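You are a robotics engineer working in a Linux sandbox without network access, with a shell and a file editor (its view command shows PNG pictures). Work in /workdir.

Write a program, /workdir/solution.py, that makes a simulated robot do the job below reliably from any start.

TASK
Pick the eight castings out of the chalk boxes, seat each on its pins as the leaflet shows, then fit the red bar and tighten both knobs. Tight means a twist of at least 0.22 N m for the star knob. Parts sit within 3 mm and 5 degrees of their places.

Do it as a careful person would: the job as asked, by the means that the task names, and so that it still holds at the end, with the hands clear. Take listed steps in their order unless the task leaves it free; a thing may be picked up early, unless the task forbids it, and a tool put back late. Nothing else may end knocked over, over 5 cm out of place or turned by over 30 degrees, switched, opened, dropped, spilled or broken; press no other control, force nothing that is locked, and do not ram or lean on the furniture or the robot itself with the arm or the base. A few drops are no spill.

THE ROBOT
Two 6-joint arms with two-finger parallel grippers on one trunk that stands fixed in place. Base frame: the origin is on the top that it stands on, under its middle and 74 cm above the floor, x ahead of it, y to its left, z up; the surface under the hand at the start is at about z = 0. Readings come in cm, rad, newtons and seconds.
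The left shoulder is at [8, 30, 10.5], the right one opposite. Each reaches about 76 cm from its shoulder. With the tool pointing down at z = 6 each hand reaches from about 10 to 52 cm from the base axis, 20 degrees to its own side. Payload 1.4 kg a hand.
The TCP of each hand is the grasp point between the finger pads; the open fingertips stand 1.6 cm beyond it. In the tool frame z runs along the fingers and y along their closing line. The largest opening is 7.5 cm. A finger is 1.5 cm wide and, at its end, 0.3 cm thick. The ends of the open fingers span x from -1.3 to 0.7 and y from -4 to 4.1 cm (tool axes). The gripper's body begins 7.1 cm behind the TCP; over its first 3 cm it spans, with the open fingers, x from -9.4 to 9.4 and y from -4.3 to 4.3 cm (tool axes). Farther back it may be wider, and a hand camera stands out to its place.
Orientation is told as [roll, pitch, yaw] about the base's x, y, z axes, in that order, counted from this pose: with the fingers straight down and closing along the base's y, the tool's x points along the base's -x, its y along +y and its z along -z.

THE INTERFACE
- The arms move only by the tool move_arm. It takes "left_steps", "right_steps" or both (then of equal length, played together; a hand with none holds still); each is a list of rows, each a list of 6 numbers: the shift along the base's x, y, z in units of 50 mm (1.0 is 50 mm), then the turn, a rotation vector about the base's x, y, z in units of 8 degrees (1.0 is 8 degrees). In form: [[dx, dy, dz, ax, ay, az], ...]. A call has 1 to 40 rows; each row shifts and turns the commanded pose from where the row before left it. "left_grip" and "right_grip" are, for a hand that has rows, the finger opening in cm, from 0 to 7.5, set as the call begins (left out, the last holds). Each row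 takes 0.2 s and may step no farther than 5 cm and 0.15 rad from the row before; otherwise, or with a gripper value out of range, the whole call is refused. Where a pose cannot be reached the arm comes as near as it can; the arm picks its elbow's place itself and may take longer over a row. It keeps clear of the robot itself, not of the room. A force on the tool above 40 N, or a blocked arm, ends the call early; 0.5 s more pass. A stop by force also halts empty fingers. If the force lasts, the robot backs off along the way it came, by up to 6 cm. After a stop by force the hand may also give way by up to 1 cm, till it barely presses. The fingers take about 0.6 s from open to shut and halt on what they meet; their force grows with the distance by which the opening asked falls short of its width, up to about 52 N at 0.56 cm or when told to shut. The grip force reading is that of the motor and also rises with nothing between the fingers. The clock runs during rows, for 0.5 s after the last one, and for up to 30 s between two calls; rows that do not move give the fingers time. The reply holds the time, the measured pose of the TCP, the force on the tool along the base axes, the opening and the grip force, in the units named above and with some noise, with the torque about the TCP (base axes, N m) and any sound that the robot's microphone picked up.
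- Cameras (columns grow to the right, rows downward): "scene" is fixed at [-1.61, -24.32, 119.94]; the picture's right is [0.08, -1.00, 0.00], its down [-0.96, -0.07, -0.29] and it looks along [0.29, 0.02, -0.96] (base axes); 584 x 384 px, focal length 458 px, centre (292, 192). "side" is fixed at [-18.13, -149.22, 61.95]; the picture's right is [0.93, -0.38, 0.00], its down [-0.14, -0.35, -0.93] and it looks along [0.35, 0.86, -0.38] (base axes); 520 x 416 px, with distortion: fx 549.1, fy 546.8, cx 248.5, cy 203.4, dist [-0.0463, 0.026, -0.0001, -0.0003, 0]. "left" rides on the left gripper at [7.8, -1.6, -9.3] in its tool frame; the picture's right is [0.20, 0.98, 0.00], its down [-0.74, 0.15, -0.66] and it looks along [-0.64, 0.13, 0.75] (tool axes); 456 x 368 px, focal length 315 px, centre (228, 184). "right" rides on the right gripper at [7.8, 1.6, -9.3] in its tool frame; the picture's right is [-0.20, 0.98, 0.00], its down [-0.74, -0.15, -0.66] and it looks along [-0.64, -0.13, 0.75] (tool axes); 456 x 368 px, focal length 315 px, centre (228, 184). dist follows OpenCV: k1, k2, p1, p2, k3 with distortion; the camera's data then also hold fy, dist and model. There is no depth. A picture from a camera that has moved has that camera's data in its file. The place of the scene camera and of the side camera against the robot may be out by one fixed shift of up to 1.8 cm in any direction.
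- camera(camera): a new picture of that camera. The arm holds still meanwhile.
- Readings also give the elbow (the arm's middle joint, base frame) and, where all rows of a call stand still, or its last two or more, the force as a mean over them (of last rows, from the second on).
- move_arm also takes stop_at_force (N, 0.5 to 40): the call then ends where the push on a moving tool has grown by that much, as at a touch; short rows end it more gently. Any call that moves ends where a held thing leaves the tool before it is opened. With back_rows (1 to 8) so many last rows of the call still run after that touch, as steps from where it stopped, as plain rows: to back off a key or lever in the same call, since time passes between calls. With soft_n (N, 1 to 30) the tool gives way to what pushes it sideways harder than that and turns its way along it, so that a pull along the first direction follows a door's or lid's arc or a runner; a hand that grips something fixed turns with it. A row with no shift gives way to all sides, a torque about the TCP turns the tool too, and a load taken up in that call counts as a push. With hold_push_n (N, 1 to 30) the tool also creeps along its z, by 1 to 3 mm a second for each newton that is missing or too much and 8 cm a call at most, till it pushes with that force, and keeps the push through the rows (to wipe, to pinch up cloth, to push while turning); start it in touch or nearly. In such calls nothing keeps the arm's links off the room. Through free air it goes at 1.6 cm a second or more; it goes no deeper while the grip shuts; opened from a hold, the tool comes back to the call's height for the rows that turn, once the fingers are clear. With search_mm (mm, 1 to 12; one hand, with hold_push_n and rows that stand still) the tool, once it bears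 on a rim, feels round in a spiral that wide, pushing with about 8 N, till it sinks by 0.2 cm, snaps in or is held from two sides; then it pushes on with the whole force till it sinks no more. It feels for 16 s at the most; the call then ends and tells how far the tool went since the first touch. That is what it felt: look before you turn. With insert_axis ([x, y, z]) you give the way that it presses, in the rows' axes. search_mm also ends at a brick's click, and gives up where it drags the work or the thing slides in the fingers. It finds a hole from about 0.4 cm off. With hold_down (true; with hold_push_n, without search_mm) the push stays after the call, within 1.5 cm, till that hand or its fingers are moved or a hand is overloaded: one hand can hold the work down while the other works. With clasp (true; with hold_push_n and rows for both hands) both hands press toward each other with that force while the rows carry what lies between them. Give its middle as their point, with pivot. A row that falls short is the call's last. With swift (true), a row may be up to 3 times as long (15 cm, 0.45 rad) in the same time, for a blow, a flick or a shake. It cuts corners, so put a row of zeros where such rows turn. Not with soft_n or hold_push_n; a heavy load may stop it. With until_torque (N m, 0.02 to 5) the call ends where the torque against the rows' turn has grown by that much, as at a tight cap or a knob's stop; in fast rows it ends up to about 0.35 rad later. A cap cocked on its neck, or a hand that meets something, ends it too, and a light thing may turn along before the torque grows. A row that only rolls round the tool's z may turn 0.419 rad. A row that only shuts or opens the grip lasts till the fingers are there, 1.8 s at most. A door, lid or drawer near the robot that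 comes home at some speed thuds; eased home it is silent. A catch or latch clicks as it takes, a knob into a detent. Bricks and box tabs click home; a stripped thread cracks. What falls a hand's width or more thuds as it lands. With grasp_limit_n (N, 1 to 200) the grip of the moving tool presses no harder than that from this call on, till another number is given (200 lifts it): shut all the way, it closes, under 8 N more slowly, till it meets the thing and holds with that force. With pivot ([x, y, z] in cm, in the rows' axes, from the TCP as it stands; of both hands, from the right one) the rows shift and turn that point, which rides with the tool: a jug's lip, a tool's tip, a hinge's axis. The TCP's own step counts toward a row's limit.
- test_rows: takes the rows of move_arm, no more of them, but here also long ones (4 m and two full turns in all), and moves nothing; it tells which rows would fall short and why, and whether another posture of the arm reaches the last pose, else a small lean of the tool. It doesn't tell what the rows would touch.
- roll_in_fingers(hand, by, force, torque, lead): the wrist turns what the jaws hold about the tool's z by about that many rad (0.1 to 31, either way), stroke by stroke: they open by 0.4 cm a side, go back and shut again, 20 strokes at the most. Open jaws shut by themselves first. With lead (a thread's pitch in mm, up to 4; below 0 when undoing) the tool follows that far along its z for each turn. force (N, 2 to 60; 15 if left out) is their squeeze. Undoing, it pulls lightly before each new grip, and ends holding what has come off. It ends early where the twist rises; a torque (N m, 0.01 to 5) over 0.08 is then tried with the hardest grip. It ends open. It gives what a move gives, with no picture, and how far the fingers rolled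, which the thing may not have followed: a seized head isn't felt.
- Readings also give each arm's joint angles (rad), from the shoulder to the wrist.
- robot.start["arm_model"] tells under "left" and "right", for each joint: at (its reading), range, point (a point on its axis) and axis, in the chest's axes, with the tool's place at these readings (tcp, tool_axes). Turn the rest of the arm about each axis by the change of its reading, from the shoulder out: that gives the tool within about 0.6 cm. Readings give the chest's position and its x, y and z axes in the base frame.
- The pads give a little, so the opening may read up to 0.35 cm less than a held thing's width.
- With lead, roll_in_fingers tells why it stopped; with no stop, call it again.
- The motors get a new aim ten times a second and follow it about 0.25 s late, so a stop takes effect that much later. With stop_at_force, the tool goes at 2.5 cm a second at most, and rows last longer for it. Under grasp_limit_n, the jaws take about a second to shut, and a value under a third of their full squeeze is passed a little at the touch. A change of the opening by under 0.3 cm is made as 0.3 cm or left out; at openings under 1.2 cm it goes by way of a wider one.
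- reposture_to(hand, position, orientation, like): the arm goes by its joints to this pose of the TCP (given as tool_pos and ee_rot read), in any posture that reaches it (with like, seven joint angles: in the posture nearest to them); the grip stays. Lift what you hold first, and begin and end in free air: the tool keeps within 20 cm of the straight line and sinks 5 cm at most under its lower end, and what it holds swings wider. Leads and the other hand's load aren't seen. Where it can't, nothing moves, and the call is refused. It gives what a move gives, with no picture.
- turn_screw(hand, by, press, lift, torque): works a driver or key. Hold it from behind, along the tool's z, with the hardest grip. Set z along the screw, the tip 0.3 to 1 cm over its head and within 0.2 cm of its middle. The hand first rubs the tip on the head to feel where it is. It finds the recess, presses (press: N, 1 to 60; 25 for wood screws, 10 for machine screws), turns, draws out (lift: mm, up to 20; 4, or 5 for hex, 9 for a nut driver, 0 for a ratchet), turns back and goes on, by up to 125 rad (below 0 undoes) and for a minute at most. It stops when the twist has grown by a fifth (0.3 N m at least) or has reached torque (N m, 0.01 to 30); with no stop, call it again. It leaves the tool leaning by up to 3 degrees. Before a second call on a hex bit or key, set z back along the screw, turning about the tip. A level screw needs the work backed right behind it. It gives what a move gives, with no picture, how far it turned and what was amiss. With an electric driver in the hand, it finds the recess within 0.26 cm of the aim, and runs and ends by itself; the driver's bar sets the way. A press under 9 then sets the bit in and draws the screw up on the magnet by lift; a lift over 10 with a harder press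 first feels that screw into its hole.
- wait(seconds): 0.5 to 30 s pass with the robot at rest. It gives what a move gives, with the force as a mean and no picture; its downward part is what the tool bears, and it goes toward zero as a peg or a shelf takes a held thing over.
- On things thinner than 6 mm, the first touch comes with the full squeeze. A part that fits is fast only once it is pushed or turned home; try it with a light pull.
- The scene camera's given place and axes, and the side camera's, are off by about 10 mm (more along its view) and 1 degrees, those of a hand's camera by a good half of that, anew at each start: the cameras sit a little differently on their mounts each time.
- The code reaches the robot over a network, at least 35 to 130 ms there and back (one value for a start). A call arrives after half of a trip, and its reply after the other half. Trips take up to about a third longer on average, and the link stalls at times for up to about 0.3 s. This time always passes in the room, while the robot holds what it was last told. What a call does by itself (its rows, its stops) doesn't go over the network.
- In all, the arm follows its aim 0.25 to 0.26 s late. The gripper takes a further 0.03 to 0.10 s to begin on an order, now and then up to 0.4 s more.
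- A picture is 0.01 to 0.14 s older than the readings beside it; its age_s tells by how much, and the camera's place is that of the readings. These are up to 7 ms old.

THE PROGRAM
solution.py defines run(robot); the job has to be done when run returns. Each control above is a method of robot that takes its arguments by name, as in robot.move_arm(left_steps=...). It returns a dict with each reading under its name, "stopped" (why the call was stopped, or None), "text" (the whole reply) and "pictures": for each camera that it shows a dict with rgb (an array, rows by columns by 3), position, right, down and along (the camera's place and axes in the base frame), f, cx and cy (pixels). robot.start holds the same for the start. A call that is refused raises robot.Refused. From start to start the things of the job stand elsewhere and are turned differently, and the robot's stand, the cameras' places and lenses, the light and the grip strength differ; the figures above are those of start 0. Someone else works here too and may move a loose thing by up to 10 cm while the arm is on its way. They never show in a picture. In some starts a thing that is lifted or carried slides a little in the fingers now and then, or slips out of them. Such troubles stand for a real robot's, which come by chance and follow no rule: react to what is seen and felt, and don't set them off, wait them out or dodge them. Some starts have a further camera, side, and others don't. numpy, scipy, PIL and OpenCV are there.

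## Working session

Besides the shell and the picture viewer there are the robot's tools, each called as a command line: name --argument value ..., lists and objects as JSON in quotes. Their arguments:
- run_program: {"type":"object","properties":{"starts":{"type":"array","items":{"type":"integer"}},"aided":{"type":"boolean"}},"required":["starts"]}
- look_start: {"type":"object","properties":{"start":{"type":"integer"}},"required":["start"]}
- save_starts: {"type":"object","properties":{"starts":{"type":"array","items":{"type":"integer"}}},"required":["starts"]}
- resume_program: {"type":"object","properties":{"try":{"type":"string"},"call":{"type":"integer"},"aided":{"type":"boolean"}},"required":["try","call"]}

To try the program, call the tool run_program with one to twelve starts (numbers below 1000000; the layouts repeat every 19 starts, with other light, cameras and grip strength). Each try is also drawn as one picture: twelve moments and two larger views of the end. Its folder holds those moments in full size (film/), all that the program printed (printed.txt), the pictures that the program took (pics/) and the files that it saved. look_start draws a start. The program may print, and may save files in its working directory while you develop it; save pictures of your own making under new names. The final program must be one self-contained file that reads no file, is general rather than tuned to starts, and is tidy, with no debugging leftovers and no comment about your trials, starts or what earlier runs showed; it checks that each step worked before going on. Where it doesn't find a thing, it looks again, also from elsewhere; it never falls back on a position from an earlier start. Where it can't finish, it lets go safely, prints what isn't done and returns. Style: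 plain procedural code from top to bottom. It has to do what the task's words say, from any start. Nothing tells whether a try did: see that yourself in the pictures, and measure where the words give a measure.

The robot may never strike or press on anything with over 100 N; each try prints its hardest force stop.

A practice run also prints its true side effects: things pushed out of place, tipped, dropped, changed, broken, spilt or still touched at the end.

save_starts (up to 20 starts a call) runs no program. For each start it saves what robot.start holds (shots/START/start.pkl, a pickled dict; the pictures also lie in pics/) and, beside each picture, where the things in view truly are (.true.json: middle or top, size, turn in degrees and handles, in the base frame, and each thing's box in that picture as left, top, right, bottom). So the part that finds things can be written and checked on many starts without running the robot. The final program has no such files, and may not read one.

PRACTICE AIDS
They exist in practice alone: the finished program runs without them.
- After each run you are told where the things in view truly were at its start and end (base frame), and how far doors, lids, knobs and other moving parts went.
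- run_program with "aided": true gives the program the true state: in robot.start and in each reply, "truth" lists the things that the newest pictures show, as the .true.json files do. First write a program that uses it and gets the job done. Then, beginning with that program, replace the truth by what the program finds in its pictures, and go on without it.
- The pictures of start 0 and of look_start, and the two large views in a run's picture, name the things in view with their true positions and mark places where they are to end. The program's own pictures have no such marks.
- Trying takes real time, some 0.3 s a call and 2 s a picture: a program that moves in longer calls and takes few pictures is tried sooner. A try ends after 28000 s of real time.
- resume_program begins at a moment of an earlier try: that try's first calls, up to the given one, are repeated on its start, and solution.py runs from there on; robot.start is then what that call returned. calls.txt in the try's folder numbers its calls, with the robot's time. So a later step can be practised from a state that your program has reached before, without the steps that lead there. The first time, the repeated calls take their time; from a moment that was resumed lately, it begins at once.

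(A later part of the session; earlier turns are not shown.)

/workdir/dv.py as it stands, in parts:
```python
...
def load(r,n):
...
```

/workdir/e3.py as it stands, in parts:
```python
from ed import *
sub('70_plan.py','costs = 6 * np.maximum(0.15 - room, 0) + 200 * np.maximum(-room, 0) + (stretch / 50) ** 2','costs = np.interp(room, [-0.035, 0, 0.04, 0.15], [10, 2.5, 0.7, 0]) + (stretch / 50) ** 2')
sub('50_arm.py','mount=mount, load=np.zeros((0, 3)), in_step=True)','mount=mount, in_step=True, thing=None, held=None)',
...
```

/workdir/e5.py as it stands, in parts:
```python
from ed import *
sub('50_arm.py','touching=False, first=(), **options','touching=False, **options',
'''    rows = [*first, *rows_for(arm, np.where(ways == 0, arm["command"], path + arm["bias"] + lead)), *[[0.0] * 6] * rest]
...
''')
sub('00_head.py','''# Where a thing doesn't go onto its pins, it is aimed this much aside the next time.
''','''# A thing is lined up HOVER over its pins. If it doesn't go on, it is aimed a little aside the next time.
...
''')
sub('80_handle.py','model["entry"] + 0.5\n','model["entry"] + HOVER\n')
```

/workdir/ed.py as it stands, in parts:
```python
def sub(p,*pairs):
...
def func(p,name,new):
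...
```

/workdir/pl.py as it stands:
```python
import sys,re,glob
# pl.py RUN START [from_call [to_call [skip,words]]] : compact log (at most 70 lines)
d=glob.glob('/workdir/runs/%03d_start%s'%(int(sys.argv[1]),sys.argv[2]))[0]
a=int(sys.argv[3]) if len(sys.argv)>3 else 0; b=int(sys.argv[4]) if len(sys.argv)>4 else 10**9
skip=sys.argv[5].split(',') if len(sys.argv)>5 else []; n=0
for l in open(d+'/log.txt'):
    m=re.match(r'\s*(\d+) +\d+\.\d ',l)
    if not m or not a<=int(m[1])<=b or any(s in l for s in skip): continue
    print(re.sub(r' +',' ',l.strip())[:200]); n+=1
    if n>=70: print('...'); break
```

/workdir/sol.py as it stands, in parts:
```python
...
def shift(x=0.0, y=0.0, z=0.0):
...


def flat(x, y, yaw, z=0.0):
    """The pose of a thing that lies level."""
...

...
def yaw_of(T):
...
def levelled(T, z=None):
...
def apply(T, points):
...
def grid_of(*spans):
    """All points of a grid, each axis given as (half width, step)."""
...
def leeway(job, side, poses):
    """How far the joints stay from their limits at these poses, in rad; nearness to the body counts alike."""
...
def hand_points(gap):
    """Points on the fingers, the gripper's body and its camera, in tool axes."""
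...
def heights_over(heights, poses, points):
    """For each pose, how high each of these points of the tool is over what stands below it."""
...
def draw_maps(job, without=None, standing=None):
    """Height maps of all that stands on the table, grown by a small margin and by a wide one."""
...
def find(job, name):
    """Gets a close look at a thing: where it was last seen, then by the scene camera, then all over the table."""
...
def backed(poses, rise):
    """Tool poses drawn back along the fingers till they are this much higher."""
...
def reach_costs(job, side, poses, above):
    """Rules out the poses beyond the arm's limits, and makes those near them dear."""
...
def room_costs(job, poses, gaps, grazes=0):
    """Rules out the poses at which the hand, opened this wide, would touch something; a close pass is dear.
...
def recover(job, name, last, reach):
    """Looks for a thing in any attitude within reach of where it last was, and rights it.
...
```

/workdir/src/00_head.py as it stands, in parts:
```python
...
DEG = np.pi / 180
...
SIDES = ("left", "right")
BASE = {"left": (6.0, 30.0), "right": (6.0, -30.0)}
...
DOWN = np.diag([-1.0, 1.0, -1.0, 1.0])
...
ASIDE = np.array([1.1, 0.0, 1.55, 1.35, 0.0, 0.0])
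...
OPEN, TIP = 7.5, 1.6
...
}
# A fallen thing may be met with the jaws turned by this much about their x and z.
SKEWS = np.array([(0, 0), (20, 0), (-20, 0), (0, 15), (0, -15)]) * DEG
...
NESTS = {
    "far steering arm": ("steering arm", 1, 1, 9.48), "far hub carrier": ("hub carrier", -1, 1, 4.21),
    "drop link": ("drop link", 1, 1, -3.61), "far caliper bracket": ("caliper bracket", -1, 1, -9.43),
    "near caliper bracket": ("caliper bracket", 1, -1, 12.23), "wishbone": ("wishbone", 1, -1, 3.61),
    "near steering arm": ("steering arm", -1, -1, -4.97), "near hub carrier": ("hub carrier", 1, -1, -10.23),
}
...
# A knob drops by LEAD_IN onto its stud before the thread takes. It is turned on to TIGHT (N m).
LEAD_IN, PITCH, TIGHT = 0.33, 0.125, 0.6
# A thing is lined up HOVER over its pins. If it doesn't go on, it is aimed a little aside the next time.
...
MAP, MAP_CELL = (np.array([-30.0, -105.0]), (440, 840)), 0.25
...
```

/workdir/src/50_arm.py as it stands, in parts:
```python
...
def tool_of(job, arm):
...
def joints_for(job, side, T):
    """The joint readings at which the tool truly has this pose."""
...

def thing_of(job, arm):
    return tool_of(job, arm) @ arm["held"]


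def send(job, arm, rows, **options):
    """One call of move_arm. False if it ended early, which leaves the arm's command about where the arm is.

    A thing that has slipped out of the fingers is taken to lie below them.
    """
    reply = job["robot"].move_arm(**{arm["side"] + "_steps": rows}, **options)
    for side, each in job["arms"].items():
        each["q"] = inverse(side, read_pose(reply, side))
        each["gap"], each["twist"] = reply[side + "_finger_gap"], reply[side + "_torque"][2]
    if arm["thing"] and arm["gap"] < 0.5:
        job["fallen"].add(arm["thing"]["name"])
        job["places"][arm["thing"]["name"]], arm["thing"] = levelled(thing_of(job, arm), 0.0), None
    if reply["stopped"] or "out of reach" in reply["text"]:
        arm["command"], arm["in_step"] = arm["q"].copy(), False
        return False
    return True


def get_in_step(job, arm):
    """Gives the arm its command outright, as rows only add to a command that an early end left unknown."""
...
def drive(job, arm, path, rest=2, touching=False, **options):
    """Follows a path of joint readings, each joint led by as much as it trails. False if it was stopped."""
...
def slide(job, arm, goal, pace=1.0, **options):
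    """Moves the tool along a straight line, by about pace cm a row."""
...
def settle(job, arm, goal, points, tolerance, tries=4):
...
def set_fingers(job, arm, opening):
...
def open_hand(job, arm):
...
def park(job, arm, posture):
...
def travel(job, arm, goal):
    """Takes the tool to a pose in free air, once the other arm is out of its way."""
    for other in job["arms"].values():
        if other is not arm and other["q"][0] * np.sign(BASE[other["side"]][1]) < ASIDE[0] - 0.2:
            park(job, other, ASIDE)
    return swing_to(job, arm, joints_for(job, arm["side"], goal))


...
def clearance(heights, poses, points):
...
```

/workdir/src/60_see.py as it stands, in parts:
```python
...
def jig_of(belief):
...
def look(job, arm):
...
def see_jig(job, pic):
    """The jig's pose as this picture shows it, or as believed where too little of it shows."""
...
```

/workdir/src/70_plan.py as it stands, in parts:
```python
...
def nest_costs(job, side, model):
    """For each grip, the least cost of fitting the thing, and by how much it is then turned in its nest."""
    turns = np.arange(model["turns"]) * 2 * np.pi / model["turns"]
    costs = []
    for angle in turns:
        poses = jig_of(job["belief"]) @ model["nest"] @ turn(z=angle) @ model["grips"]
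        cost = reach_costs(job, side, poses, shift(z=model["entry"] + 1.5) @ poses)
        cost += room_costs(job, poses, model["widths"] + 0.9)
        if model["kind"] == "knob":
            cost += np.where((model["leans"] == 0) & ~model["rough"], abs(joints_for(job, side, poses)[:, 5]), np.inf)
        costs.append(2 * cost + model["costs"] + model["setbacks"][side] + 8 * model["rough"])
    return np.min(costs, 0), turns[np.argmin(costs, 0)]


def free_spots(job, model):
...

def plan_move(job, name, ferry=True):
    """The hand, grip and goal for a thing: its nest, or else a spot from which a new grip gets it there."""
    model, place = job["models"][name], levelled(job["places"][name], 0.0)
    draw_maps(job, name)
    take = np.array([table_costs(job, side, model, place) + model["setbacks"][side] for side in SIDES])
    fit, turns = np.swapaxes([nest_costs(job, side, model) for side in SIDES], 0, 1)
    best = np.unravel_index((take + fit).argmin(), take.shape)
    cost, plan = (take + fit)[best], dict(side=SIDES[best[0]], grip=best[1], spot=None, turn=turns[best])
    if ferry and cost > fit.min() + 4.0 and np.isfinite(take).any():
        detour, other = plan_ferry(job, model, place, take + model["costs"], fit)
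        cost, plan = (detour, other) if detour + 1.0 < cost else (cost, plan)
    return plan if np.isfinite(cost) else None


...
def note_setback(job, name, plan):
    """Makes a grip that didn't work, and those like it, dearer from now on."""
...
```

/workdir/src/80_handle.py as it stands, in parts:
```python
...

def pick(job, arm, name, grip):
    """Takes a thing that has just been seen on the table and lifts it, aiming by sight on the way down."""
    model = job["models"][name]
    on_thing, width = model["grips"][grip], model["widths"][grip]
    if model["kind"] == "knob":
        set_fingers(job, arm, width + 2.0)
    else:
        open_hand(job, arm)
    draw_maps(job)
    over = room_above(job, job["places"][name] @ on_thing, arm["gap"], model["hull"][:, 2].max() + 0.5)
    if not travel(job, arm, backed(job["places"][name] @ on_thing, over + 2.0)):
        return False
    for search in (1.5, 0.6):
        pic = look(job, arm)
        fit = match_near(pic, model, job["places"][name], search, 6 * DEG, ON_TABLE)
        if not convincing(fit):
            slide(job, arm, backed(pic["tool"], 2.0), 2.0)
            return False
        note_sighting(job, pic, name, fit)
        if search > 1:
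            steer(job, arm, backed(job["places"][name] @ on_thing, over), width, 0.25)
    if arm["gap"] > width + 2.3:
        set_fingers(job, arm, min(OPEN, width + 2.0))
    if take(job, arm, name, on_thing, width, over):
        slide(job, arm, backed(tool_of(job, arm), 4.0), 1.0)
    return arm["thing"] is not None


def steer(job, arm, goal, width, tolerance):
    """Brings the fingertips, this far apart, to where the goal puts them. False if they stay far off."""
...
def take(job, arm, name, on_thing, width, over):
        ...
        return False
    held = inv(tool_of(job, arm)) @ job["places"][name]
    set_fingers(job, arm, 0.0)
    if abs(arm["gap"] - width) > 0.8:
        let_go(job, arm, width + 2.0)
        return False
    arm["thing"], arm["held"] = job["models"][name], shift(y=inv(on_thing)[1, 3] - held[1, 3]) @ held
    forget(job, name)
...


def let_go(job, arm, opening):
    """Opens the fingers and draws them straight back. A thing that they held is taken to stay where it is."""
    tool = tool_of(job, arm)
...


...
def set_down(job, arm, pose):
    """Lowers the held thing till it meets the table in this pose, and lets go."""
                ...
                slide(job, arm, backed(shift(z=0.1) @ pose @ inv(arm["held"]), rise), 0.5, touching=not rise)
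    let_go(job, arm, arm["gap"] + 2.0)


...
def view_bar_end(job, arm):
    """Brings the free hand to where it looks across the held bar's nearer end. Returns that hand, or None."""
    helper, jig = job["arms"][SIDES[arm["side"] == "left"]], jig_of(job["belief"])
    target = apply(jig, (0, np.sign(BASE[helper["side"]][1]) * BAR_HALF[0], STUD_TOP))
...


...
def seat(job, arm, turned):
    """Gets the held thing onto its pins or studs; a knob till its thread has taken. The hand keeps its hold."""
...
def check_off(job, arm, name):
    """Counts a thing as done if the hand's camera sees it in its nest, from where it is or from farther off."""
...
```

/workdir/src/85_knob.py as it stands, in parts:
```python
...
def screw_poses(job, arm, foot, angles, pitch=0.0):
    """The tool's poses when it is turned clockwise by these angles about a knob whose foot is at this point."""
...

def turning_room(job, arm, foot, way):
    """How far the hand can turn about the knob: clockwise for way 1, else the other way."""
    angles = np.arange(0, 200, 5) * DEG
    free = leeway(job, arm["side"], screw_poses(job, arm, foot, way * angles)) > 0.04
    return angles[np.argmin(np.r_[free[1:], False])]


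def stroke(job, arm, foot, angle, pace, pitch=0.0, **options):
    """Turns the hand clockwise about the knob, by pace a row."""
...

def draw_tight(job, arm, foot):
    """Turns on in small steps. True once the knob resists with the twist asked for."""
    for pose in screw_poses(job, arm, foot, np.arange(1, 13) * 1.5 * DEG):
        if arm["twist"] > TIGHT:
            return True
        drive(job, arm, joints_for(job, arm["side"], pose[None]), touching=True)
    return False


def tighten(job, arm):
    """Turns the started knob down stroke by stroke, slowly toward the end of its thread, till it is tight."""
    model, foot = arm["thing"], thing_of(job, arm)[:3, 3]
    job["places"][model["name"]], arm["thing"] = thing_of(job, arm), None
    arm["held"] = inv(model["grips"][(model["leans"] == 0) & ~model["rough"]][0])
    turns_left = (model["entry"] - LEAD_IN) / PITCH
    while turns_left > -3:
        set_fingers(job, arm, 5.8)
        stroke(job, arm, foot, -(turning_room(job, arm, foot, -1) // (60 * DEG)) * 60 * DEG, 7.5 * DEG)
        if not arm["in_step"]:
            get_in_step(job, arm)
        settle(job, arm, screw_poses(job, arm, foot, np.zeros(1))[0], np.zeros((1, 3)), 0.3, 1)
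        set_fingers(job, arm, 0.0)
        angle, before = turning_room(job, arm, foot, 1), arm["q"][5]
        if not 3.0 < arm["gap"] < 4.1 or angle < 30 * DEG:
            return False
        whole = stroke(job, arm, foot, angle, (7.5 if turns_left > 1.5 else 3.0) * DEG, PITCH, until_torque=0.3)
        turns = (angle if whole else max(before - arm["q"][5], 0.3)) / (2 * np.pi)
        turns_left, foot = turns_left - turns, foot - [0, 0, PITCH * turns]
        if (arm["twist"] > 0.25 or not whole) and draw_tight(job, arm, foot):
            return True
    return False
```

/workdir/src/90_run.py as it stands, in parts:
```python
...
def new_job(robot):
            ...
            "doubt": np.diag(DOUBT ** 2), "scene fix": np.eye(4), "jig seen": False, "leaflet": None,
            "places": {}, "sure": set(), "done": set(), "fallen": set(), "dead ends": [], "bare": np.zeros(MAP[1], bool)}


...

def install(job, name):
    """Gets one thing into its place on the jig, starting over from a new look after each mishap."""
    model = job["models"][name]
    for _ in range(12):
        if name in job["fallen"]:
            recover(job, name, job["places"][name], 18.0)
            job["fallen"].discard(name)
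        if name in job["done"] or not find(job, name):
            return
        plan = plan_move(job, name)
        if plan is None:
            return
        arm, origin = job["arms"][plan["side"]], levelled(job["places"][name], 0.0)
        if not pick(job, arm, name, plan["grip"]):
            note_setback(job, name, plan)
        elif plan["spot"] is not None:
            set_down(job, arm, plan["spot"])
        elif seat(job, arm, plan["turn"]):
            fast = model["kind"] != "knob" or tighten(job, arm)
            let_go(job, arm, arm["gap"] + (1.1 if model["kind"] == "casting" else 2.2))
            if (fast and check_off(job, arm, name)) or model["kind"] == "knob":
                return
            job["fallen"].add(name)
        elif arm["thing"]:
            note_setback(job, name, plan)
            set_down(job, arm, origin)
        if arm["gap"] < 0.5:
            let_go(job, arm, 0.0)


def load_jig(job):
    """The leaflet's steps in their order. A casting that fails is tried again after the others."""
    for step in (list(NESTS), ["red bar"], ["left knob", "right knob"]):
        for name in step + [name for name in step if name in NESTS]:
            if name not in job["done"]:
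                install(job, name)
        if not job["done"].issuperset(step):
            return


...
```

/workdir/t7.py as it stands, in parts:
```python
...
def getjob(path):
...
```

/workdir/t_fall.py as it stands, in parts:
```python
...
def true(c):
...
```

```bash
cd /workdir; cat t7.py | head -30; python pl.py 14 110 470 480 | cut -c1-180; ls runs/014_start110/d | grep job; python - <<'EOF'
import json
for t in json.load(open('/workdir/shots/15/pics/000_scene.true.json')) if isinstance(json.load(open('/workdir/shots/15/pics/000_scene.true.json')),list) else json.load(open('/workdir/shots/15/pics/000_scene.true.json'))['things']:
    print(t['name'],t.get('centre'))
EOF
```

```text
from sol import *
import pickle,glob
np.set_printoptions(precision=2,suppress=True,linewidth=200)
def getjob(path):
    import sol
    saved=pickle.load(open(path,'rb')); sol.new_arm=lambda start,side: saved['arms'][side]
    class R: start=None
    job=new_job(R); job.update(saved); draw_maps(job); return job
if __name__=='__main__':
    job=getjob('runs/007_start7/d/job_28.pkl'); name='far steering arm'; m=job['models'][name]
    draw_maps(job,name); print(job['places'][name])
    for s in SIDES:
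        t=table_costs(job,s,m,job['places'][name]); f=nest_costs(job,s,m)[0]
        print(s,np.isfinite(t).sum(),np.isfinite(f).sum(),np.flatnonzero(np.isfinite(f)),np.flatnonzero(np.isfinite(t)))
    print(len(free_spots(job,m)))
    from vis import save
    save('a',(np.dstack([job['bare']*200,job['wide map'].clip(0,5)*50,job['bare']*200]))[::-1,::-1].astype(np.uint8))
470 1008.7 look #114 <31.48 11.36 11.94 yaw -79.0 tilt 0.4>
470 1008.7 jig n 543 0.95 [-0.14 -0.06 -0.09] [ 0.02 0.06 -0.02]
470 1008.7 match left knob 0.93 seen 1.00 d [ 0.02 0.09 -16.87] [-0.05 0.15 0.13]
470 1008.7 TRUE [32.0, 10.8, 6.0] y43 t0 [62.5, -33.8, 1.4] y11 t0
470 1008.7 => True
470 1008.7 CHECKPOINT install right knob
470 1008.7 find right knob
470 1008.7 plan right knob <62.80 -33.40 0.00 yaw 0.0 tilt 0.0> None
471 1013.9 drive l 17 err [-0.21 0.02 0.16] dq [ 0.32 -0.16 -0.2 0.26 0.08 -0.28] F [2.2, 3.3, 2.2] Mz -0.04 gap 7.48
472 1014.7 reposture_to
474 1019.7 drive r 15 err [ 0.57 0.24 -0.34] dq [ 0.21 1.97 -2.8 0.67 0.34 -0.22] F [-4.9, 0.0, -0.9] Mz 0.01 gap 7.48
475 1019.7 look #115 <56.61 -34.56 10.09 yaw 11.6 tilt 20.2>
475 1019.7 recognise right knob [ 62.8 -33.4 1.5] 12
475 1019.7 match right knob 0.91 seen 1.00 d [ 0. -0.03 12.59] [-0.47 0.28 -0.02]
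475 1019.7 match right knob 0.24 seen 1.00 d [-0.06 -0.03 -2.86] [0.39 0.5 0.18]
475 1019.7 => True
475 1019.7 => True
475 1019.7 plan right knob <63.26 -32.17 -0.01 yaw 12.6 tilt 0.0> None
476 1024.5 drive r 15 err [ 0.37 -0.33 -0.08] dq [ 0.07 0.22 0.03 -1.12 0.11 -1.31] F [0.5, -2.9, 2.3] Mz -0.05 gap 7.48
476 1024.5 END real 1591 cpu 64
job_102.pkl
job_147.pkl
job_198.pkl
job_222.pkl
job_26.pkl
job_275.pkl
job_319.pkl
job_384.pkl
job_47.pkl
job_470.pkl
job_72.pkl
left-hand steering arm [41.1, -33.1, 1.0]
right-hand hub carrier [13.6, 14.5, 1.0]
drop link [56.2, 28.3, 1.0]
right-hand caliper bracket [21.4, -31.4, 1.0]
left-hand caliper bracket [40.8, 23.7, 1.0]
wishbone [25.0, -47.3, 1.0]
right-hand steering arm [27.7, 26.1, 1.0]
left-hand hub carrier [53.4, -47.8, 1.0]
keeper bar [50.2, -8.3, 1.2]
star knob [41.3, 14.3, 1.4]
star knob [62.5, -33.8, 1.4]
calculator [66.5, 51.0, 1.0]
pin jig leaflet [65.6, -8.0, 13.3]
```

```bash
cd /workdir; cat > t_k.py <<'EOF'
from t7 import *
job=getjob('runs/014_start110/d/job_470.pkl'); name='right knob'; m=job['models'][name]
print(job['leaflet'])
job['places'][name]=flat(63.26,-32.17,12.6*DEG)
draw_maps(job,name); place=job['places'][name]; s='right'
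poses=place@m['grips']
rc=reach_costs(job,s,poses,backed(poses,4.0)); ro=room_costs(job,poses,m['widths']+2.0)
lw=leeway(job,s,poses)
for k in np.flatnonzero(lw>-0.1): 
    pts=hand_points(m['widths'][k]+2); h=heights_over(job['close map'],poses[k][None],pts)[0]
    print(k,int(m['leans'][k]/DEG),int(yaw_of(poses[k]@DOWN)/DEG),'%.3f'%lw[k],'%.3f'%leeway(job,s,backed(poses[k][None],4.0))[0],rc[k],ro[k],'%.2f'%h.min(),pts[h.argmin()],apply(poses[k],pts[h.argmin()]))
EOF
python t_k.py | head -40;  python dv.py 14_110 1 115
```

```text
[[ 57.99 -29.55]
 [ 55.99  12.45]]
7 32 12 0.344 0.428 1.2842294676882207 inf -12.47 [-2.9   3.57 -1.15] [ 63.64 -28.43   5.19]
8 38 12 0.581 0.690 1.2823906441276738 inf -10.96 [-2.9   3.57 -1.15] [ 63.33 -28.49   5.32]
9 44 12 0.769 0.907 1.2814796680558969 inf -10.18 [-2.9   3.57 -1.15] [ 63.03 -28.56   5.41]
17 32 27 0.223 0.284 1.28722849169413 inf -10.21 [-2.12  3.57 -0.25] [ 62.49 -28.55   4.01]
18 38 27 0.468 0.551 1.2855801505354119 inf -8.21 [-2.9   3.75 -1.15] [ 62.3  -28.44   5.32]
19 44 27 0.655 0.764 1.284763596010441 inf -7.43 [-2.9   3.75 -1.15] [ 62.02 -28.59   5.41]
27 32 42 -0.055 -0.051 inf inf -7.46 [-2.12  3.57 -0.25] [ 61.58 -28.87   4.01]
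28 38 42 0.242 0.276 1.2906767402204873 inf -5.46 [-2.9   3.75 -1.15] [ 61.37 -28.82   5.32]
29 44 42 0.437 0.491 1.290011064176379 inf -2.57 [-3.87  4.23 -2.2 ] [ 60.78 -28.7    6.84]
39 44 57 -0.018 -0.133 inf 11.514596019478256 1.02 [ 0.62 -2.9   1.55] [ 65.66 -33.8    1.02]
150 -24 -122 -0.092 -0.380 inf inf -10.21 [ 9.4  0.  -7.8] [ 65.86 -28.07  13.63]
199 44 -62 -0.033 -0.166 inf inf -20.19 [-1.17  4.72 -3.25] [ 66.45 -28.09   5.72]
207 32 -47 -0.060 -0.060 inf inf -18.51 [-4.34  5.89 -6.1 ] [ 67.45 -28.03  10.15]
208 38 -47 0.237 0.269 1.2908595092531971 inf -17.65 [-3.63  5.02 -4.3 ] [ 66.63 -28.41   8.26]
209 44 -47 0.432 0.484 1.2901992438691003 inf -17.72 [-0.87  4.05 -2.2 ] [ 65.14 -28.23   4.75]
217 32 -32 0.221 0.281 1.2873500106638214 inf -17.51 [-3.    4.72 -3.25] [ 65.92 -28.27   7.02]
218 38 -32 0.465 0.548 1.2857093877578323 inf -17.32 [-6.37  5.63 -5.2 ] [ 67.22 -28.01  10.65]
219 44 -32 0.653 0.760 1.284896659147246 inf -16.27 [-4.83  4.72 -3.25] [ 66.21 -28.45   8.26]
227 32 -17 0.344 0.427 1.2842923705356157 inf -17.25 [-3.87  4.23 -2.2 ] [ 65.91 -28.56   6.59]
228 38 -17 0.580 0.688 1.2824575422366706 inf -15.72 [-3.87  4.23 -2.2 ] [ 65.47 -28.43   6.74]
229 44 -17 0.768 0.905 1.281548546603909 inf -14.94 [-3.87  4.23 -2.2 ] [ 65.03 -28.29   6.84]
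237 32 -2 0.381 0.471 1.2832280114392554 inf -15.19 [-3.87  4.23 -2.2 ] [ 64.89 -28.     6.59]
238 38 -2 0.617 0.733 1.2813255805880521 inf -13.71 [-2.9   3.75 -1.15] [ 64.29 -28.46   5.32]
239 44 -2 0.805 0.952 1.2803830745759015 inf -13.38 [-1.21  3.57 -0.25] [ 63.38 -28.61   3.59]
```

View /workdir/v/a.png

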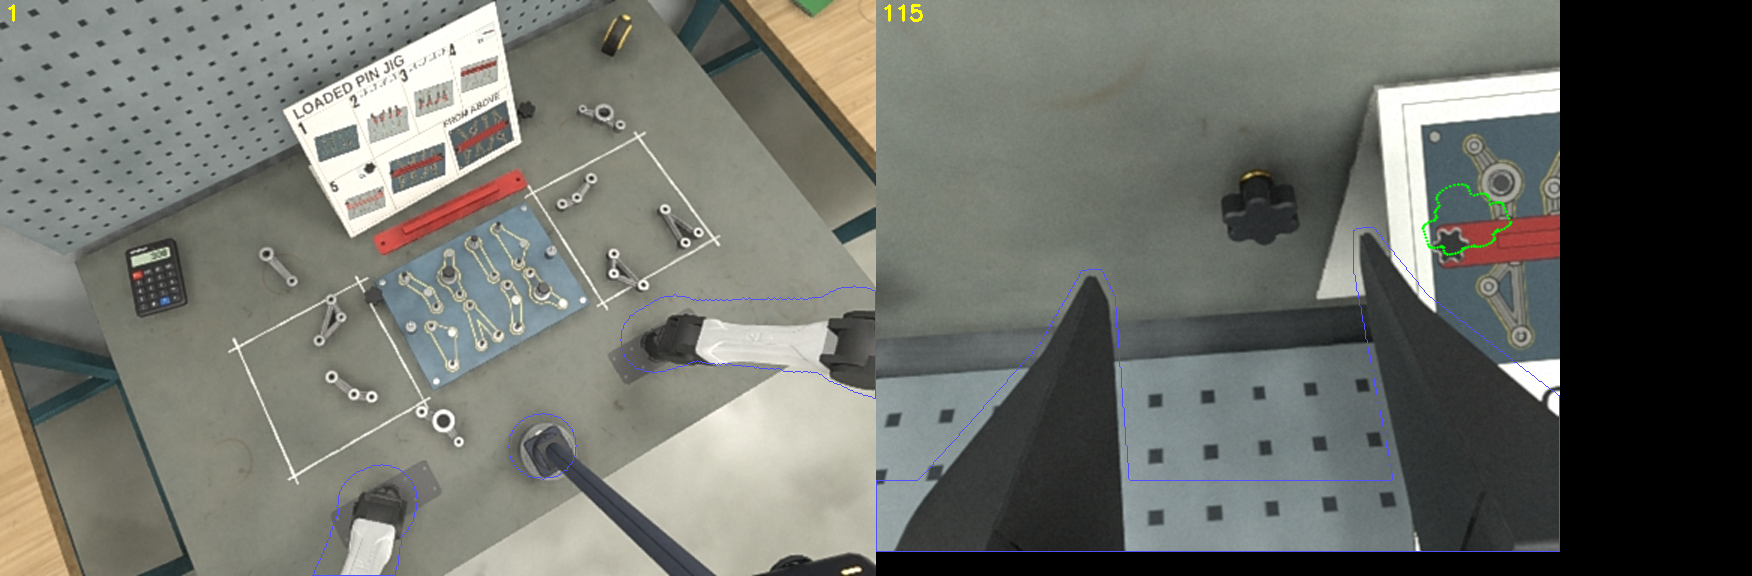

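```bash
cd /workdir; python - <<'EOF'
from ed import *
sub('50_arm.py','''    if reply["stopped"] or "out of reach" in reply["text"]:''','''    if reply["stopped"] or ("out of reach" in reply["text"] and np.any(rows)):''')
func('85_knob.py','turning_room','''
def turning_room(job, arm, foot, way):
    """How far the hand can turn about the knob: clockwise for way 1, else the other way."""
    angles = np.arange(0, 200, 5) * DEG
    free = leeway(job, arm["side"], screw_poses(job, arm, foot, way * angles)) > 0.04
    free[:free[:8].argmax() + 1] = True
    return angles[np.argmin(np.r_[free[1:], False])]
''')
func('85_knob.py','draw_tight','''
def draw_tight(job, arm, foot):
    """Turns on in small steps. True once the knob resists with the twist asked for."""
    for pose in screw_poses(job, arm, foot, np.arange(1, 17) * 1.5 * DEG):
        if arm["twist"] <= TIGHT:
            drive(job, arm, joints_for(job, arm["side"], pose[None]), touching=True)
    return arm["twist"] > TIGHT


def wind_back(job, arm, model, foot):
    """Opens the fingers, turns the hand back by whole lobes, and shuts them. True if they hold the knob."""
    set_fingers(job, arm, KNOB_OPENING)
    if not arm["in_step"]:
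        get_in_step(job, arm)
    for lean in np.array([0, 8, 16]) * DEG:
        arm["held"] = inv(model["grips"][np.isclose(model["leans"], lean)][0])
        if turning_room(job, arm, foot, 1) + turning_room(job, arm, foot, -1) > 140 * DEG:
            break
    stroke(job, arm, foot, -(turning_room(job, arm, foot, -1) // (60 * DEG)) * 60 * DEG, 7.5 * DEG)
    settle(job, arm, screw_poses(job, arm, foot, np.zeros(1))[0], np.zeros((1, 3)), 0.3, 1)
    set_fingers(job, arm, 0.0)
    return 3.0 < arm["gap"] < 4.1


def reach_for_knob(job, arm, model, rise):
    """Brings the open hand down, by sight, round a knob that stands this far up its stud. Returns the knob's foot."""
    on_stud, grips = model["nest"] @ shift(z=rise), model["grips"][model["leans"] == 0]
    grip = grips[leeway(job, arm["side"], jig_of(job["belief"]) @ on_stud @ grips).argmax()]
    draw_maps(job)
    set_fingers(job, arm, KNOB_OPENING)
    if not travel(job, arm, backed(jig_of(job["belief"]) @ on_stud @ grip, 4.0)):
        return None
    knob = see_jig(job, look(job, arm)) @ on_stud
    slide(job, arm, backed(knob @ grip, 2.5), 0.8)
    return knob[:3, 3] if steer(job, arm, knob @ grip, KNOB_OPENING, 0.2) else None
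''')
func('85_knob.py','tighten','''
def tighten(job, arm):
    """Turns the started knob down stroke by stroke, slowly toward the end of its thread, till it is tight.

    After a missed hold the hand comes down on the knob anew, then the other hand does. A knob that
    neither finds on its stud has fallen.
    """
    model, foot = arm["thing"], thing_of(job, arm)[:3, 3]
    job["places"][model["name"]], arm["thing"] = thing_of(job, arm), None
    turns_left, felt = (model["entry"] - LEAD_IN) / PITCH, False
    for attempt, arm in enumerate((arm, arm, other_arm(job, arm), arm)):
        if attempt:
            foot = reach_for_knob(job, arm, model, max(turns_left, 0) * PITCH)
        while foot is not None and turns_left > -3 and wind_back(job, arm, model, foot):
            angle, before, felt = turning_room(job, arm, foot, 1), arm["q"][5], felt or attempt > 0
            if angle < 30 * DEG:
                break
            whole = stroke(job, arm, foot, angle, (7.5 if turns_left > 1.5 else 3.0) * DEG, PITCH, until_torque=0.3)
            turns = (angle if whole else max(before - arm["q"][5], 0.3)) / (2 * np.pi)
            turns_left, foot = turns_left - turns, foot - [0, 0, PITCH * turns]
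            if (arm["twist"] > 0.25 or not whole) and draw_tight(job, arm, foot):
                let_go(job, arm, KNOB_OPENING)
                return check_off(job, arm, model["name"])
        let_go(job, arm, KNOB_OPENING)
        if turns_left <= -3:
            return False
    if not felt:
        job["fallen"].add(model["name"])
    return False
''')
sub('50_arm.py','''def thing_of(job, arm):''','''def other_arm(job, arm):
    return job["arms"][SIDES[arm["side"] == "left"]]


def thing_of(job, arm):''','''    for other in job["arms"].values():
        if other is not arm and other["q"][0] * np.sign(BASE[other["side"]][1]) < ASIDE[0] - 0.2:
            park(job, other, ASIDE)
''','''    other = other_arm(job, arm)
    if other["q"][0] * np.sign(BASE[other["side"]][1]) < ASIDE[0] - 0.2:
        park(job, other, ASIDE)
''')
sub('80_handle.py','''job["arms"][SIDES[arm["side"] == "left"]], jig_of''','''other_arm(job, arm), jig_of''',
'''def pick(job, arm, name, grip):''','''def pick(job, arm, name, grip, spare):''',
'''    if model["kind"] == "knob":
        set_fingers(job, arm, width + 2.0)
    else:
        open_hand(job, arm)
    draw_maps(job)
    over''','''    if model["kind"] == "knob" or spare < SPARE:
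        set_fingers(job, arm, min(OPEN, width + spare))
    else:
        open_hand(job, arm)
    draw_maps(job)
    over''',
'''    if arm["gap"] > width + 2.3:
        set_fingers(job, arm, min(OPEN, width + 2.0))''','''    if arm["gap"] > width + spare + 0.3:
        set_fingers(job, arm, width + spare)''',
'''        let_go(job, arm, width + 2.0)
        return False''','''        let_go(job, arm, opening)
        return False''',
'''    held = inv(tool_of(job, arm)) @ job["places"][name]
''','''    held, opening = inv(tool_of(job, arm)) @ job["places"][name], arm["gap"]
''',
'''    let_go(job, arm, arm["gap"] + 2.0)''','''    let_go(job, arm, arm["gap"] + SPARE)''')
func('70_plan.py','table_costs','''
def table_costs(job, side, model, place, spare=SPARE):
    """For each grip, the cost of taking the thing from this place on the table or leaving it there."""
    poses = place @ model["grips"]
    crowded = clearance(job["wide map"], poses, grid_of((0.5, 1), (3.0, 1), (0, 1)) + [0, 0, TIP]) < 0
    room = room_costs(job, poses, model["widths"] + spare, 0 if spare == SPARE else 8)
    return reach_costs(job, side, poses, backed(poses, 4.0)) + room + crowded
''')
sub('70_plan.py','def plan_move(job, name, ferry=True):','def plan_move(job, name, spare=SPARE, ferry=True):',
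'table_costs(job, side, model, place) + model["setbacks"][side] for','table_costs(job, side, model, place, spare) + model["setbacks"][side] for',
'''    return plan if np.isfinite(cost) else None''','''    return dict(plan, spare=spare) if np.isfinite(cost) else None''')
func('90_run.py','install','''
def install(job, name):
    """Gets one thing into its place on the jig, starting over from a new look after each mishap."""
    model = job["models"][name]
    for _ in range(12):
        if name in job["fallen"]:
            recover(job, name, job["places"][name], 18.0)
            job["fallen"].discard(name)
        if name in job["done"] or not find(job, name):
            return
        plan = plan_move(job, name) or plan_move(job, name, LEAST_SPARE)
        if plan is None:
            return
        arm, origin = job["arms"][plan["side"]], levelled(job["places"][name], 0.0)
        if not pick(job, arm, name, plan["grip"], plan["spare"]):
            note_setback(job, name, plan)
        elif plan["spot"] is not None:
            set_down(job, arm, plan["spot"])
        elif not seat(job, arm, plan["turn"]):
            if arm["thing"]:
                note_setback(job, name, plan)
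                set_down(job, arm, origin)
        elif model["kind"] == "knob":
            if tighten(job, arm) or name not in job["fallen"]:
                return
        else:
            let_go(job, arm, arm["gap"] + (1.1 if model["kind"] == "casting" else SPARE))
            if check_off(job, arm, name):
                return
            job["fallen"].add(name)
        if arm["gap"] < 0.5:
            let_go(job, arm, 0.0)
''')
sub('00_head.py','''# A fallen thing may be met''','''# The jaws open by SPARE more than a grip's width; where there is no room for that, by LEAST_SPARE.
SPARE, LEAST_SPARE = 2.0, 1.0
# A fallen thing may be met''','LEAD_IN, PITCH, TIGHT = 0.33, 0.125, 0.6','LEAD_IN, PITCH, TIGHT, KNOB_OPENING = 0.33, 0.125, 0.6, 5.8')
EOF
./build.sh x4.py; cat t_plan.py; cat > t_k.py <<'EOF'
from t7 import *
job=getjob('runs/014_start110/d/job_470.pkl'); name='right knob'; m=job['models'][name]
for dy in (-1,0,.5,1,1.5):
  for yaw in (0,12.6,30,45):
    job['places'][name]=flat(63.26,-32.17+dy,yaw*DEG)
    draw_maps(job,name); place=job['places'][name]; s='right'
    t=table_costs(job,s,m,place,1.0); k=t.argmin(); print(dy,yaw,'%.1f'%t[k],int(m['leans'][k]/DEG),int(yaw_of(place@m['grips'][k]@DOWN)/DEG),end=' | ')
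  print()
EOF
python t_k.py
```

```text
import sol
from sol import *
import pickle,time,truth,sys
from t_app import TN
from vis import save,grid
np.set_printoptions(precision=2,suppress=True,linewidth=170)
sol.note_bare_table=lambda *a:None; sol.scene_picture=lambda job:None
M={n:casting_model(n) for n in NESTS}; M['red bar']=bar_model(); M['left knob']=knob_model('left knob',1); M['right knob']=knob_model('right knob',-1)
JY={0:(32,-25),1:(31,-26),2:(31,-25),3:(32,9),4:(32,-5),5:(27,20),6:(27,-9),7:(32,5),8:(31,-15),9:(32,25),10:(32.3,-25),11:(27,14),12:(32,25),13:(32,19),14:(32,-25),15:(32,-5),16:(27,21),17:(27,29),18:(32,-16)}
RELIEF=jig_relief()
def setup(s):
    T=truth.things(s); job=dict(models=M,belief=np.zeros(29),places={},leaflet=None); job['jig seen']=True; job['jig relief']=RELIEF
    p=prepared(pickle.load(open(f'shots/{s}/start.pkl','rb'))['pictures']['scene'])
    job['belief'][:4]=*JY[s],0,1.2
    job['leaflet']=np.array([[JY[s][0]+24,JY[s][1]-21],[JY[s][0]+24,JY[s][1]+21]],float)
    l=spot_leaflet(p,jig_of(job['belief']))
    if l is not None and norm(l[0]-l[1])>36: job['leaflet']=l
    job['bare']=np.zeros(MAP[1],bool); job['bare'][140:380,200:640]=True
    for n in NESTS:
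        x=[t for t in T if t['name']==TN[n]]
        if not x: continue
        b=M[n]['bosses']; mid=((b[:,:2]+b[:,2:3]).max(0)+(b[:,:2]-b[:,2:3]).min(0))/2
        job['places'][n]=flat(*x[0]['centre'][:2],(x[0]['yaw']+90)*DEG)@shift(*-mid)
    x=[t for t in T if 'bar' in t['name']][0]; job['places']['red bar']=flat(*x['centre'][:2],x['yaw']*DEG)
    for n,x in zip(('right knob','left knob'),sorted([t for t in T if 'knob' in t['name']],key=lambda t:t['centre'][1])): job['places'][n]=flat(*x['centre'][:2],x['yaw']*DEG)
    return job
for s in ([int(a) for a in sys.argv[1:]] or range(19)) if __name__=='__main__' else []:
    job=setup(s); out=[]; t=time.time()
    for n in M:
        if n not in job['places']: out.append('?'); continue
        o=''
        for k in range(4):
            p=plan_move(job,n)
            if p is None: o+='FAIL(%s %s)'%(n,job['places'][n][:2,3]); break
            g=p['grip']; o+=p['side'][0].upper()+'%d/%.1f'%(M[n]['leans'][g]/DEG,abs(M[n]['costs'][g]-(abs(M[n]['leans'][g]-6*DEG)/.35)**2))
            room=[leeway(job,p['side'],(U@M[n]['grips'][g])[None])[0] for U in (job['places'][n],p['spot'] if p['spot'] is not None else jig_of(job['belief'])@M[n]['nest']@turn(z=p['turn']))]
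            if min(room)<0.01: o+='!%.3f,%.3f'%tuple(room)
            if p['spot'] is None: break
            job['places'][n]=p['spot']; o+='>'
        out.append(o); job['places'][n]=jig_of(job['belief'])@M[n]['nest']
    print(s,round(time.time()-t),' '.join(out),flush=True)
-1 0 12.6 44 44 | -1 12.6 12.6 44 42 | -1 30 12.6 44 44 | -1 45 12.6 44 44 | 
0 0 15.3 44 44 | 0 12.6 15.3 44 42 | 0 30 15.3 44 44 | 0 45 13.8 44 44 | 
0.5 0 17.6 44 44 | 0.5 12.6 20.6 44 42 | 0.5 30 17.6 44 44 | 0.5 45 17.6 44 44 | 
1 0 26.6 44 44 | 1 12.6 inf -24 12 | 1 30 26.6 44 44 | 1 45 20.6 44 44 | 
1.5 0 inf -24 0 | 1.5 12.6 inf -24 12 | 1.5 30 inf -24 29 | 1.5 45 inf -24 44 | 
```

```bash
cd /workdir; python - <<'EOF'
from ed import *
sub('85_knob.py','''                let_go(job, arm, KNOB_OPENING)
                return check_off(job, arm, model["name"])
        let_go(job, arm, KNOB_OPENING)
        if turns_left <= -3:
            return False
    if not felt:
        job["fallen"].add(model["name"])
    return False
''','''                let_go(job, arm, KNOB_OPENING)
                if not check_off(job, arm, model["name"]):
                    job["stuck"].add(model["name"])
                return
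        let_go(job, arm, KNOB_OPENING)
        if turns_left <= -3:
            break
    job["stuck" if felt or turns_left <= -3 else "fallen"].add(model["name"])
''')
sub('90_run.py','''            if tighten(job, arm) or name not in job["fallen"]:
                return
''','''            tighten(job, arm)
''','''            if check_off(job, arm, name):
                return
            job["fallen"].add(name)
''','''            if not check_off(job, arm, name):
                job["fallen"].add(name)
''','''        if name in job["done"] or not find(job, name):''','''        if name in job["done"] | job["stuck"] or not find(job, name):''',
'''        for name in step + [name for name in step if name in NESTS]:
            if name not in job["done"]:
                install(job, name)
''','''        for name in step + step:
            install(job, name)
''','A casting that fails is tried','A thing that fails is tried',
'''"places": {}, "sure": set(), "done": set(), "fallen": set(), "dead ends": [], "bare": np.zeros(MAP[1], bool)}''',
'''"places": {}, "sure": set(), "done": set(), "fallen": set(), "stuck": set(), "dead ends": [],
            "bare": np.zeros(MAP[1], bool)}''')
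EOF
./build.sh x4.py; cat sm.sh; W=200 N=40 ./sm.sh 14 104 108
```

```text
#!/bin/bash
# sm.sh RUN START... : drop/recover summary
r=$1; shift
for s in "$@"; do echo "== $s"; grep -aE "DROPPED|recover|pics [0-9]|set_upright|STOPPED|Traceback|note_setback" runs/0${r}_start$s/log.txt | grep -v "torque grew" | sed -e 's/  */ /g' -e 's/; the commanded.*//' -e 's/skew=<[^>]*yaw \([-0-9.]*\) tilt \([0-9.]*\)>/sk\1,\2/' | cut -c1-${W:-170} | head -${N:-40}; done
== 104
 87 203.6 DROPPED drop link jig <36.97 22.15 7.27 yaw 49.9 tilt 10.4>
 87 203.6 recover drop link <36.97 22.15 0.00 yaw 49.9 tilt 0.0> 18.00
 95 219.7 pics 26 found True [36.84 21.86 1.97] 172 TRUE [37.1, 21.4, 2.2] y137 t180
 96 219.7 set_upright drop link {side=left grip=<0.20 -0.01 -0.30 yaw 180.0 tilt 0.0> sk0.0,0.0 width=1.68 cost=31.91 stand=<31.50 3.19 2.20 yaw 32.6 tilt 7.5>}
 117 268.1 pics 32 found True [32.18 3.63 0.64] 179 TRUE [32.3, 3.2, 1.0] y-61 t180
 118 268.1 set_upright drop link {side=right grip=<4.50 0.42 -0.17 yaw -140.0 tilt 30.0> sk0.0,0.0 width=3.00 cost=27.13 stand=<28.51 -3.83 2.50 yaw -15.0 tilt 78.0>}
 141 333.8 pics 38 found True [28.57 -3.56 1.23] 82 TRUE [28.6, -3.9, 1.3] y176 t90
 142 333.8 set_upright drop link {side=right grip=<0.64 0.87 1.00 yaw -30.0 tilt 90.0> sk0.0,0.0 width=2.00 cost=5.78 stand=<39.62 -18.37 1.82 yaw 105.0 tilt 36.0>}
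 165 387.8 pics 44 found True [ 41.61 -18.14 0.77] 85 TRUE [41.2, -18.5, 1.3] y104 t90
 166 387.8 set_upright drop link {side=right grip=<4.26 0.97 1.00 yaw -15.0 tilt 90.0> sk0.0,0.0 width=2.00 cost=6.22 stand=<37.51 -12.37 1.25 yaw -165.0 tilt 36.0>}
 187 443.2 pics 50 found True [ 36.59 -11.06 0.96] 89 TRUE [36.5, -11.5, 1.3] y-174 t90
 188 443.2 set_upright drop link {side=right grip=<-4.00 1.00 1.00 yaw -0.0 tilt 90.0> sk0.0,0.0 width=2.00 cost=7.49 stand=<40.51 -24.59 1.49 yaw 165.0 tilt 36.0>}
 209 493.7 pics 56 found True [ 40.53 -24.4 0.59] 3 TRUE [40.2, -24.6, 1.0] y87 t0
 349 743.5 DROPPED wishbone jig <23.95 24.84 6.70 yaw 179.9 tilt 4.7>
 349 743.5 recover wishbone <23.95 24.84 0.00 yaw 179.9 tilt 0.0> 18.00
 357 758.4 pics 97 found True [21.21 25.18 2.54] 89 TRUE [21.3, 24.7, 2.8] y172 t90
 358 758.4 set_upright wishbone {side=left grip=<-4.94 0.97 1.00 yaw -15.0 tilt 90.0> sk0.0,0.0 width=2.00 cost=7.40 stand=<22.81 0.83 2.01 yaw 15.0 tilt 46.0>}
 376 804.7 pics 103 found False [21.26 25.26 2.49] 91 TRUE [21.4, 24.7, 2.8] y172 t90
 386 838.8 pics 107 found False [55.9 33.29 4.46] 75 TRUE [21.4, 24.7, 2.8] y172 t90
 394 861.9 pics 111 found False [49.75 36.22 4.64] 67 TRUE [21.4, 24.7, 2.8] y172 t90
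 403 887.1 pics 115 found False [21.31 25.68 2.3 ] 30 TRUE [21.4, 24.7, 2.8] y172 t90
 413 926.7 pics 119 found True [21.16 25.22 2.9 ] 90 TRUE [21.4, 24.7, 2.8] y172 t90
 422 952.9 pics 123 found True [21.37 25.18 2.56] 91 TRUE [21.4, 24.7, 2.8] y172 t90
 423 952.9 set_upright wishbone {side=left grip=<-4.94 0.97 1.00 yaw -15.0 tilt 90.0> sk0.0,0.0 width=2.00 cost=11.36 stand=<25.28 1.12 2.01 yaw 45.0 tilt 46.0>}
 441 1007.9 pics 129 found False [21.42 25.5 2.38] 91 TRUE [21.5, 24.7, 2.8] y172 t90
 452 1044.0 pics 133 found False [40.88 21.03 9.5 ] 50 TRUE [21.5, 24.7, 2.8] y172 t90
 457 1066.9 recover wishbone <18.84 23.20 2.88 yaw -16.0 tilt 88.1> 0.00
 465 1077.3 pics 139 found True [21.44 25.46 2.37] 94 TRUE [21.5, 24.7, 2.8] y172 t90
 466 1077.3 set_upright wishbone {side=left grip=<-4.94 0.97 1.00 yaw -15.0 tilt 90.0> sk0.0,0.0 width=2.00 cost=11.88 stand=<22.81 0.83 2.01 yaw 15.0 tilt 46.0>}
 488 1140.9 pics 145 found True [20.9 -0.87 0.75] 0 TRUE [21.0, -1.1, 1.0] y-57 t0
 570 1296.9 DROPPED near hub carrier jig <23.62 16.11 7.84 yaw -164.9 tilt 21.7>
 570 1296.9 recover near hub carrier <23.62 16.11 0.00 yaw -164.9 tilt 0.0> 18.00
 579 1316.1 pics 169 found True [17.35 18.91 1.36] 10 TRUE [17.5, 18.6, 1.8] y113 t11
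 585 1338.7 recover near hub carrier <17.46 18.66 0.00 yaw -156.3 tilt 0.0> 0.00
 593 1348.8 pics 175 found True [17.35 18.99 1.35] 11 TRUE [17.5, 18.6, 1.8] y113 t11
 599 1378.7 recover near hub carrier <17.48 18.73 0.00 yaw -156.6 tilt 0.0> 0.00
 607 1389.6 pics 181 found True [17.34 19. 1.39] 12 TRUE [17.5, 18.6, 1.8] y113 t11
 613 1421.6 recover near hub carrier <17.49 18.72 0.00 yaw -156.7 tilt 0.0> 0.00
 621 1432.3 pics 187 found True [17.34 18.99 1.38] 13 TRUE [17.5, 18.6, 1.8] y113 t11
 627 1463.0 recover near hub carrier <17.49 18.71 0.00 yaw -156.9 tilt 0.0> 0.00
== 108
 128 288.7 DROPPED drop link jig <40.82 12.89 7.43 yaw -45.8 tilt 22.3>
 128 288.7 recover drop link <40.82 12.89 0.00 yaw -45.8 tilt 0.0> 18.00
 136 302.5 pics 36 found False [41.39 10.85 2.39] 82 TRUE [40.1, 12.7, 2.5] y15 t90
 144 323.5 pics 40 found False [42.77 15.83 2.83] 74 TRUE [40.1, 12.7, 2.5] y15 t90
 152 344.4 pics 44 found True [77.52 45. 3.69] 70 TRUE [40.1, 12.7, 2.5] y15 t90
 160 360.8 pics 48 found False [65.67 62.26 4.24] 64 TRUE [40.1, 12.7, 2.5] y15 t90
 168 383.4 pics 52 found False [47.53 20.63 2.07] 41 TRUE [40.1, 12.7, 2.5] y15 t90
 177 412.4 pics 56 found True [40.94 11.68 3.42] 30 TRUE [40.1, 12.7, 2.5] y15 t90
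 185 436.1 pics 60 found False [41.4 10.77 2.34] 84 TRUE [40.1, 12.7, 2.5] y15 t90
 195 464.6 pics 64 found True [41.34 10.78 2.45] 88 TRUE [40.1, 12.7, 2.5] y15 t90
 205 499.6 pics 68 found False [41.4 10.77 2.32] 87 TRUE [40.1, 12.7, 2.5] y15 t90
 214 528.3 pics 72 found False [41.41 10.38 2.67] 134 TRUE [40.1, 12.7, 2.5] y15 t90
 219 550.8 recover drop link <40.96 11.72 2.40 yaw 15.0 tilt 88.1> 0.00
 227 565.8 pics 78 found False [41.33 10.62 2.35] 81 TRUE [40.1, 12.7, 2.5] y15 t90
 333 866.1 DROPPED far caliper bracket jig <36.35 -1.80 8.69 yaw -4.6 tilt 20.3>
 333 866.1 recover far caliper bracket <36.35 -1.80 0.00 yaw -4.6 tilt 0.0> 18.00
 341 880.3 pics 122 found True [41.3 -2.71 2.88] 91 TRUE [40.7, -0.7, 3.0] y166 t90
 349 907.3 pics 126 found True [41.26 -2.74 2.89] 90 TRUE [40.7, -0.7, 3.0] y166 t90
 350 907.3 set_upright far caliper bracket {side=right grip=<-2.09 -0.70 1.00 yaw 45.0 tilt 90.0> sk0.0,0.0 width=2.00 cost=6.11 stand=<39.44 -17.92 2.16 yaw 15.0 tilt 36.0>}
 371 965.9 pics 132 found True [ 39.68 -18.68 0.9 ] 1 TRUE [40.3, -16.7, 1.0] y-62 t0
 465 1150.2 DROPPED wishbone jig <23.59 16.57 6.97 yaw -165.7 tilt 2.2>
 465 1150.2 recover wishbone <23.59 16.57 0.00 yaw -165.7 tilt 0.0> 18.00
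 473 1168.8 pics 159 found True [23.73 17.55 2.78] 89 TRUE [22.4, 18.7, 2.9] y174 t90
 474 1168.8 set_upright wishbone {side=left grip=<2.60 1.50 1.00 yaw -0.0 tilt 90.0> sk0.0,0.0 width=2.00 cost=7.03 stand=<30.17 53.27 1.64 yaw -165.0 tilt 36.0>}
 497 1225.3 pics 165 found True [31.58 53.97 0.79] 0 TRUE [28.7, 55.4, 1.0] y106 t0
```

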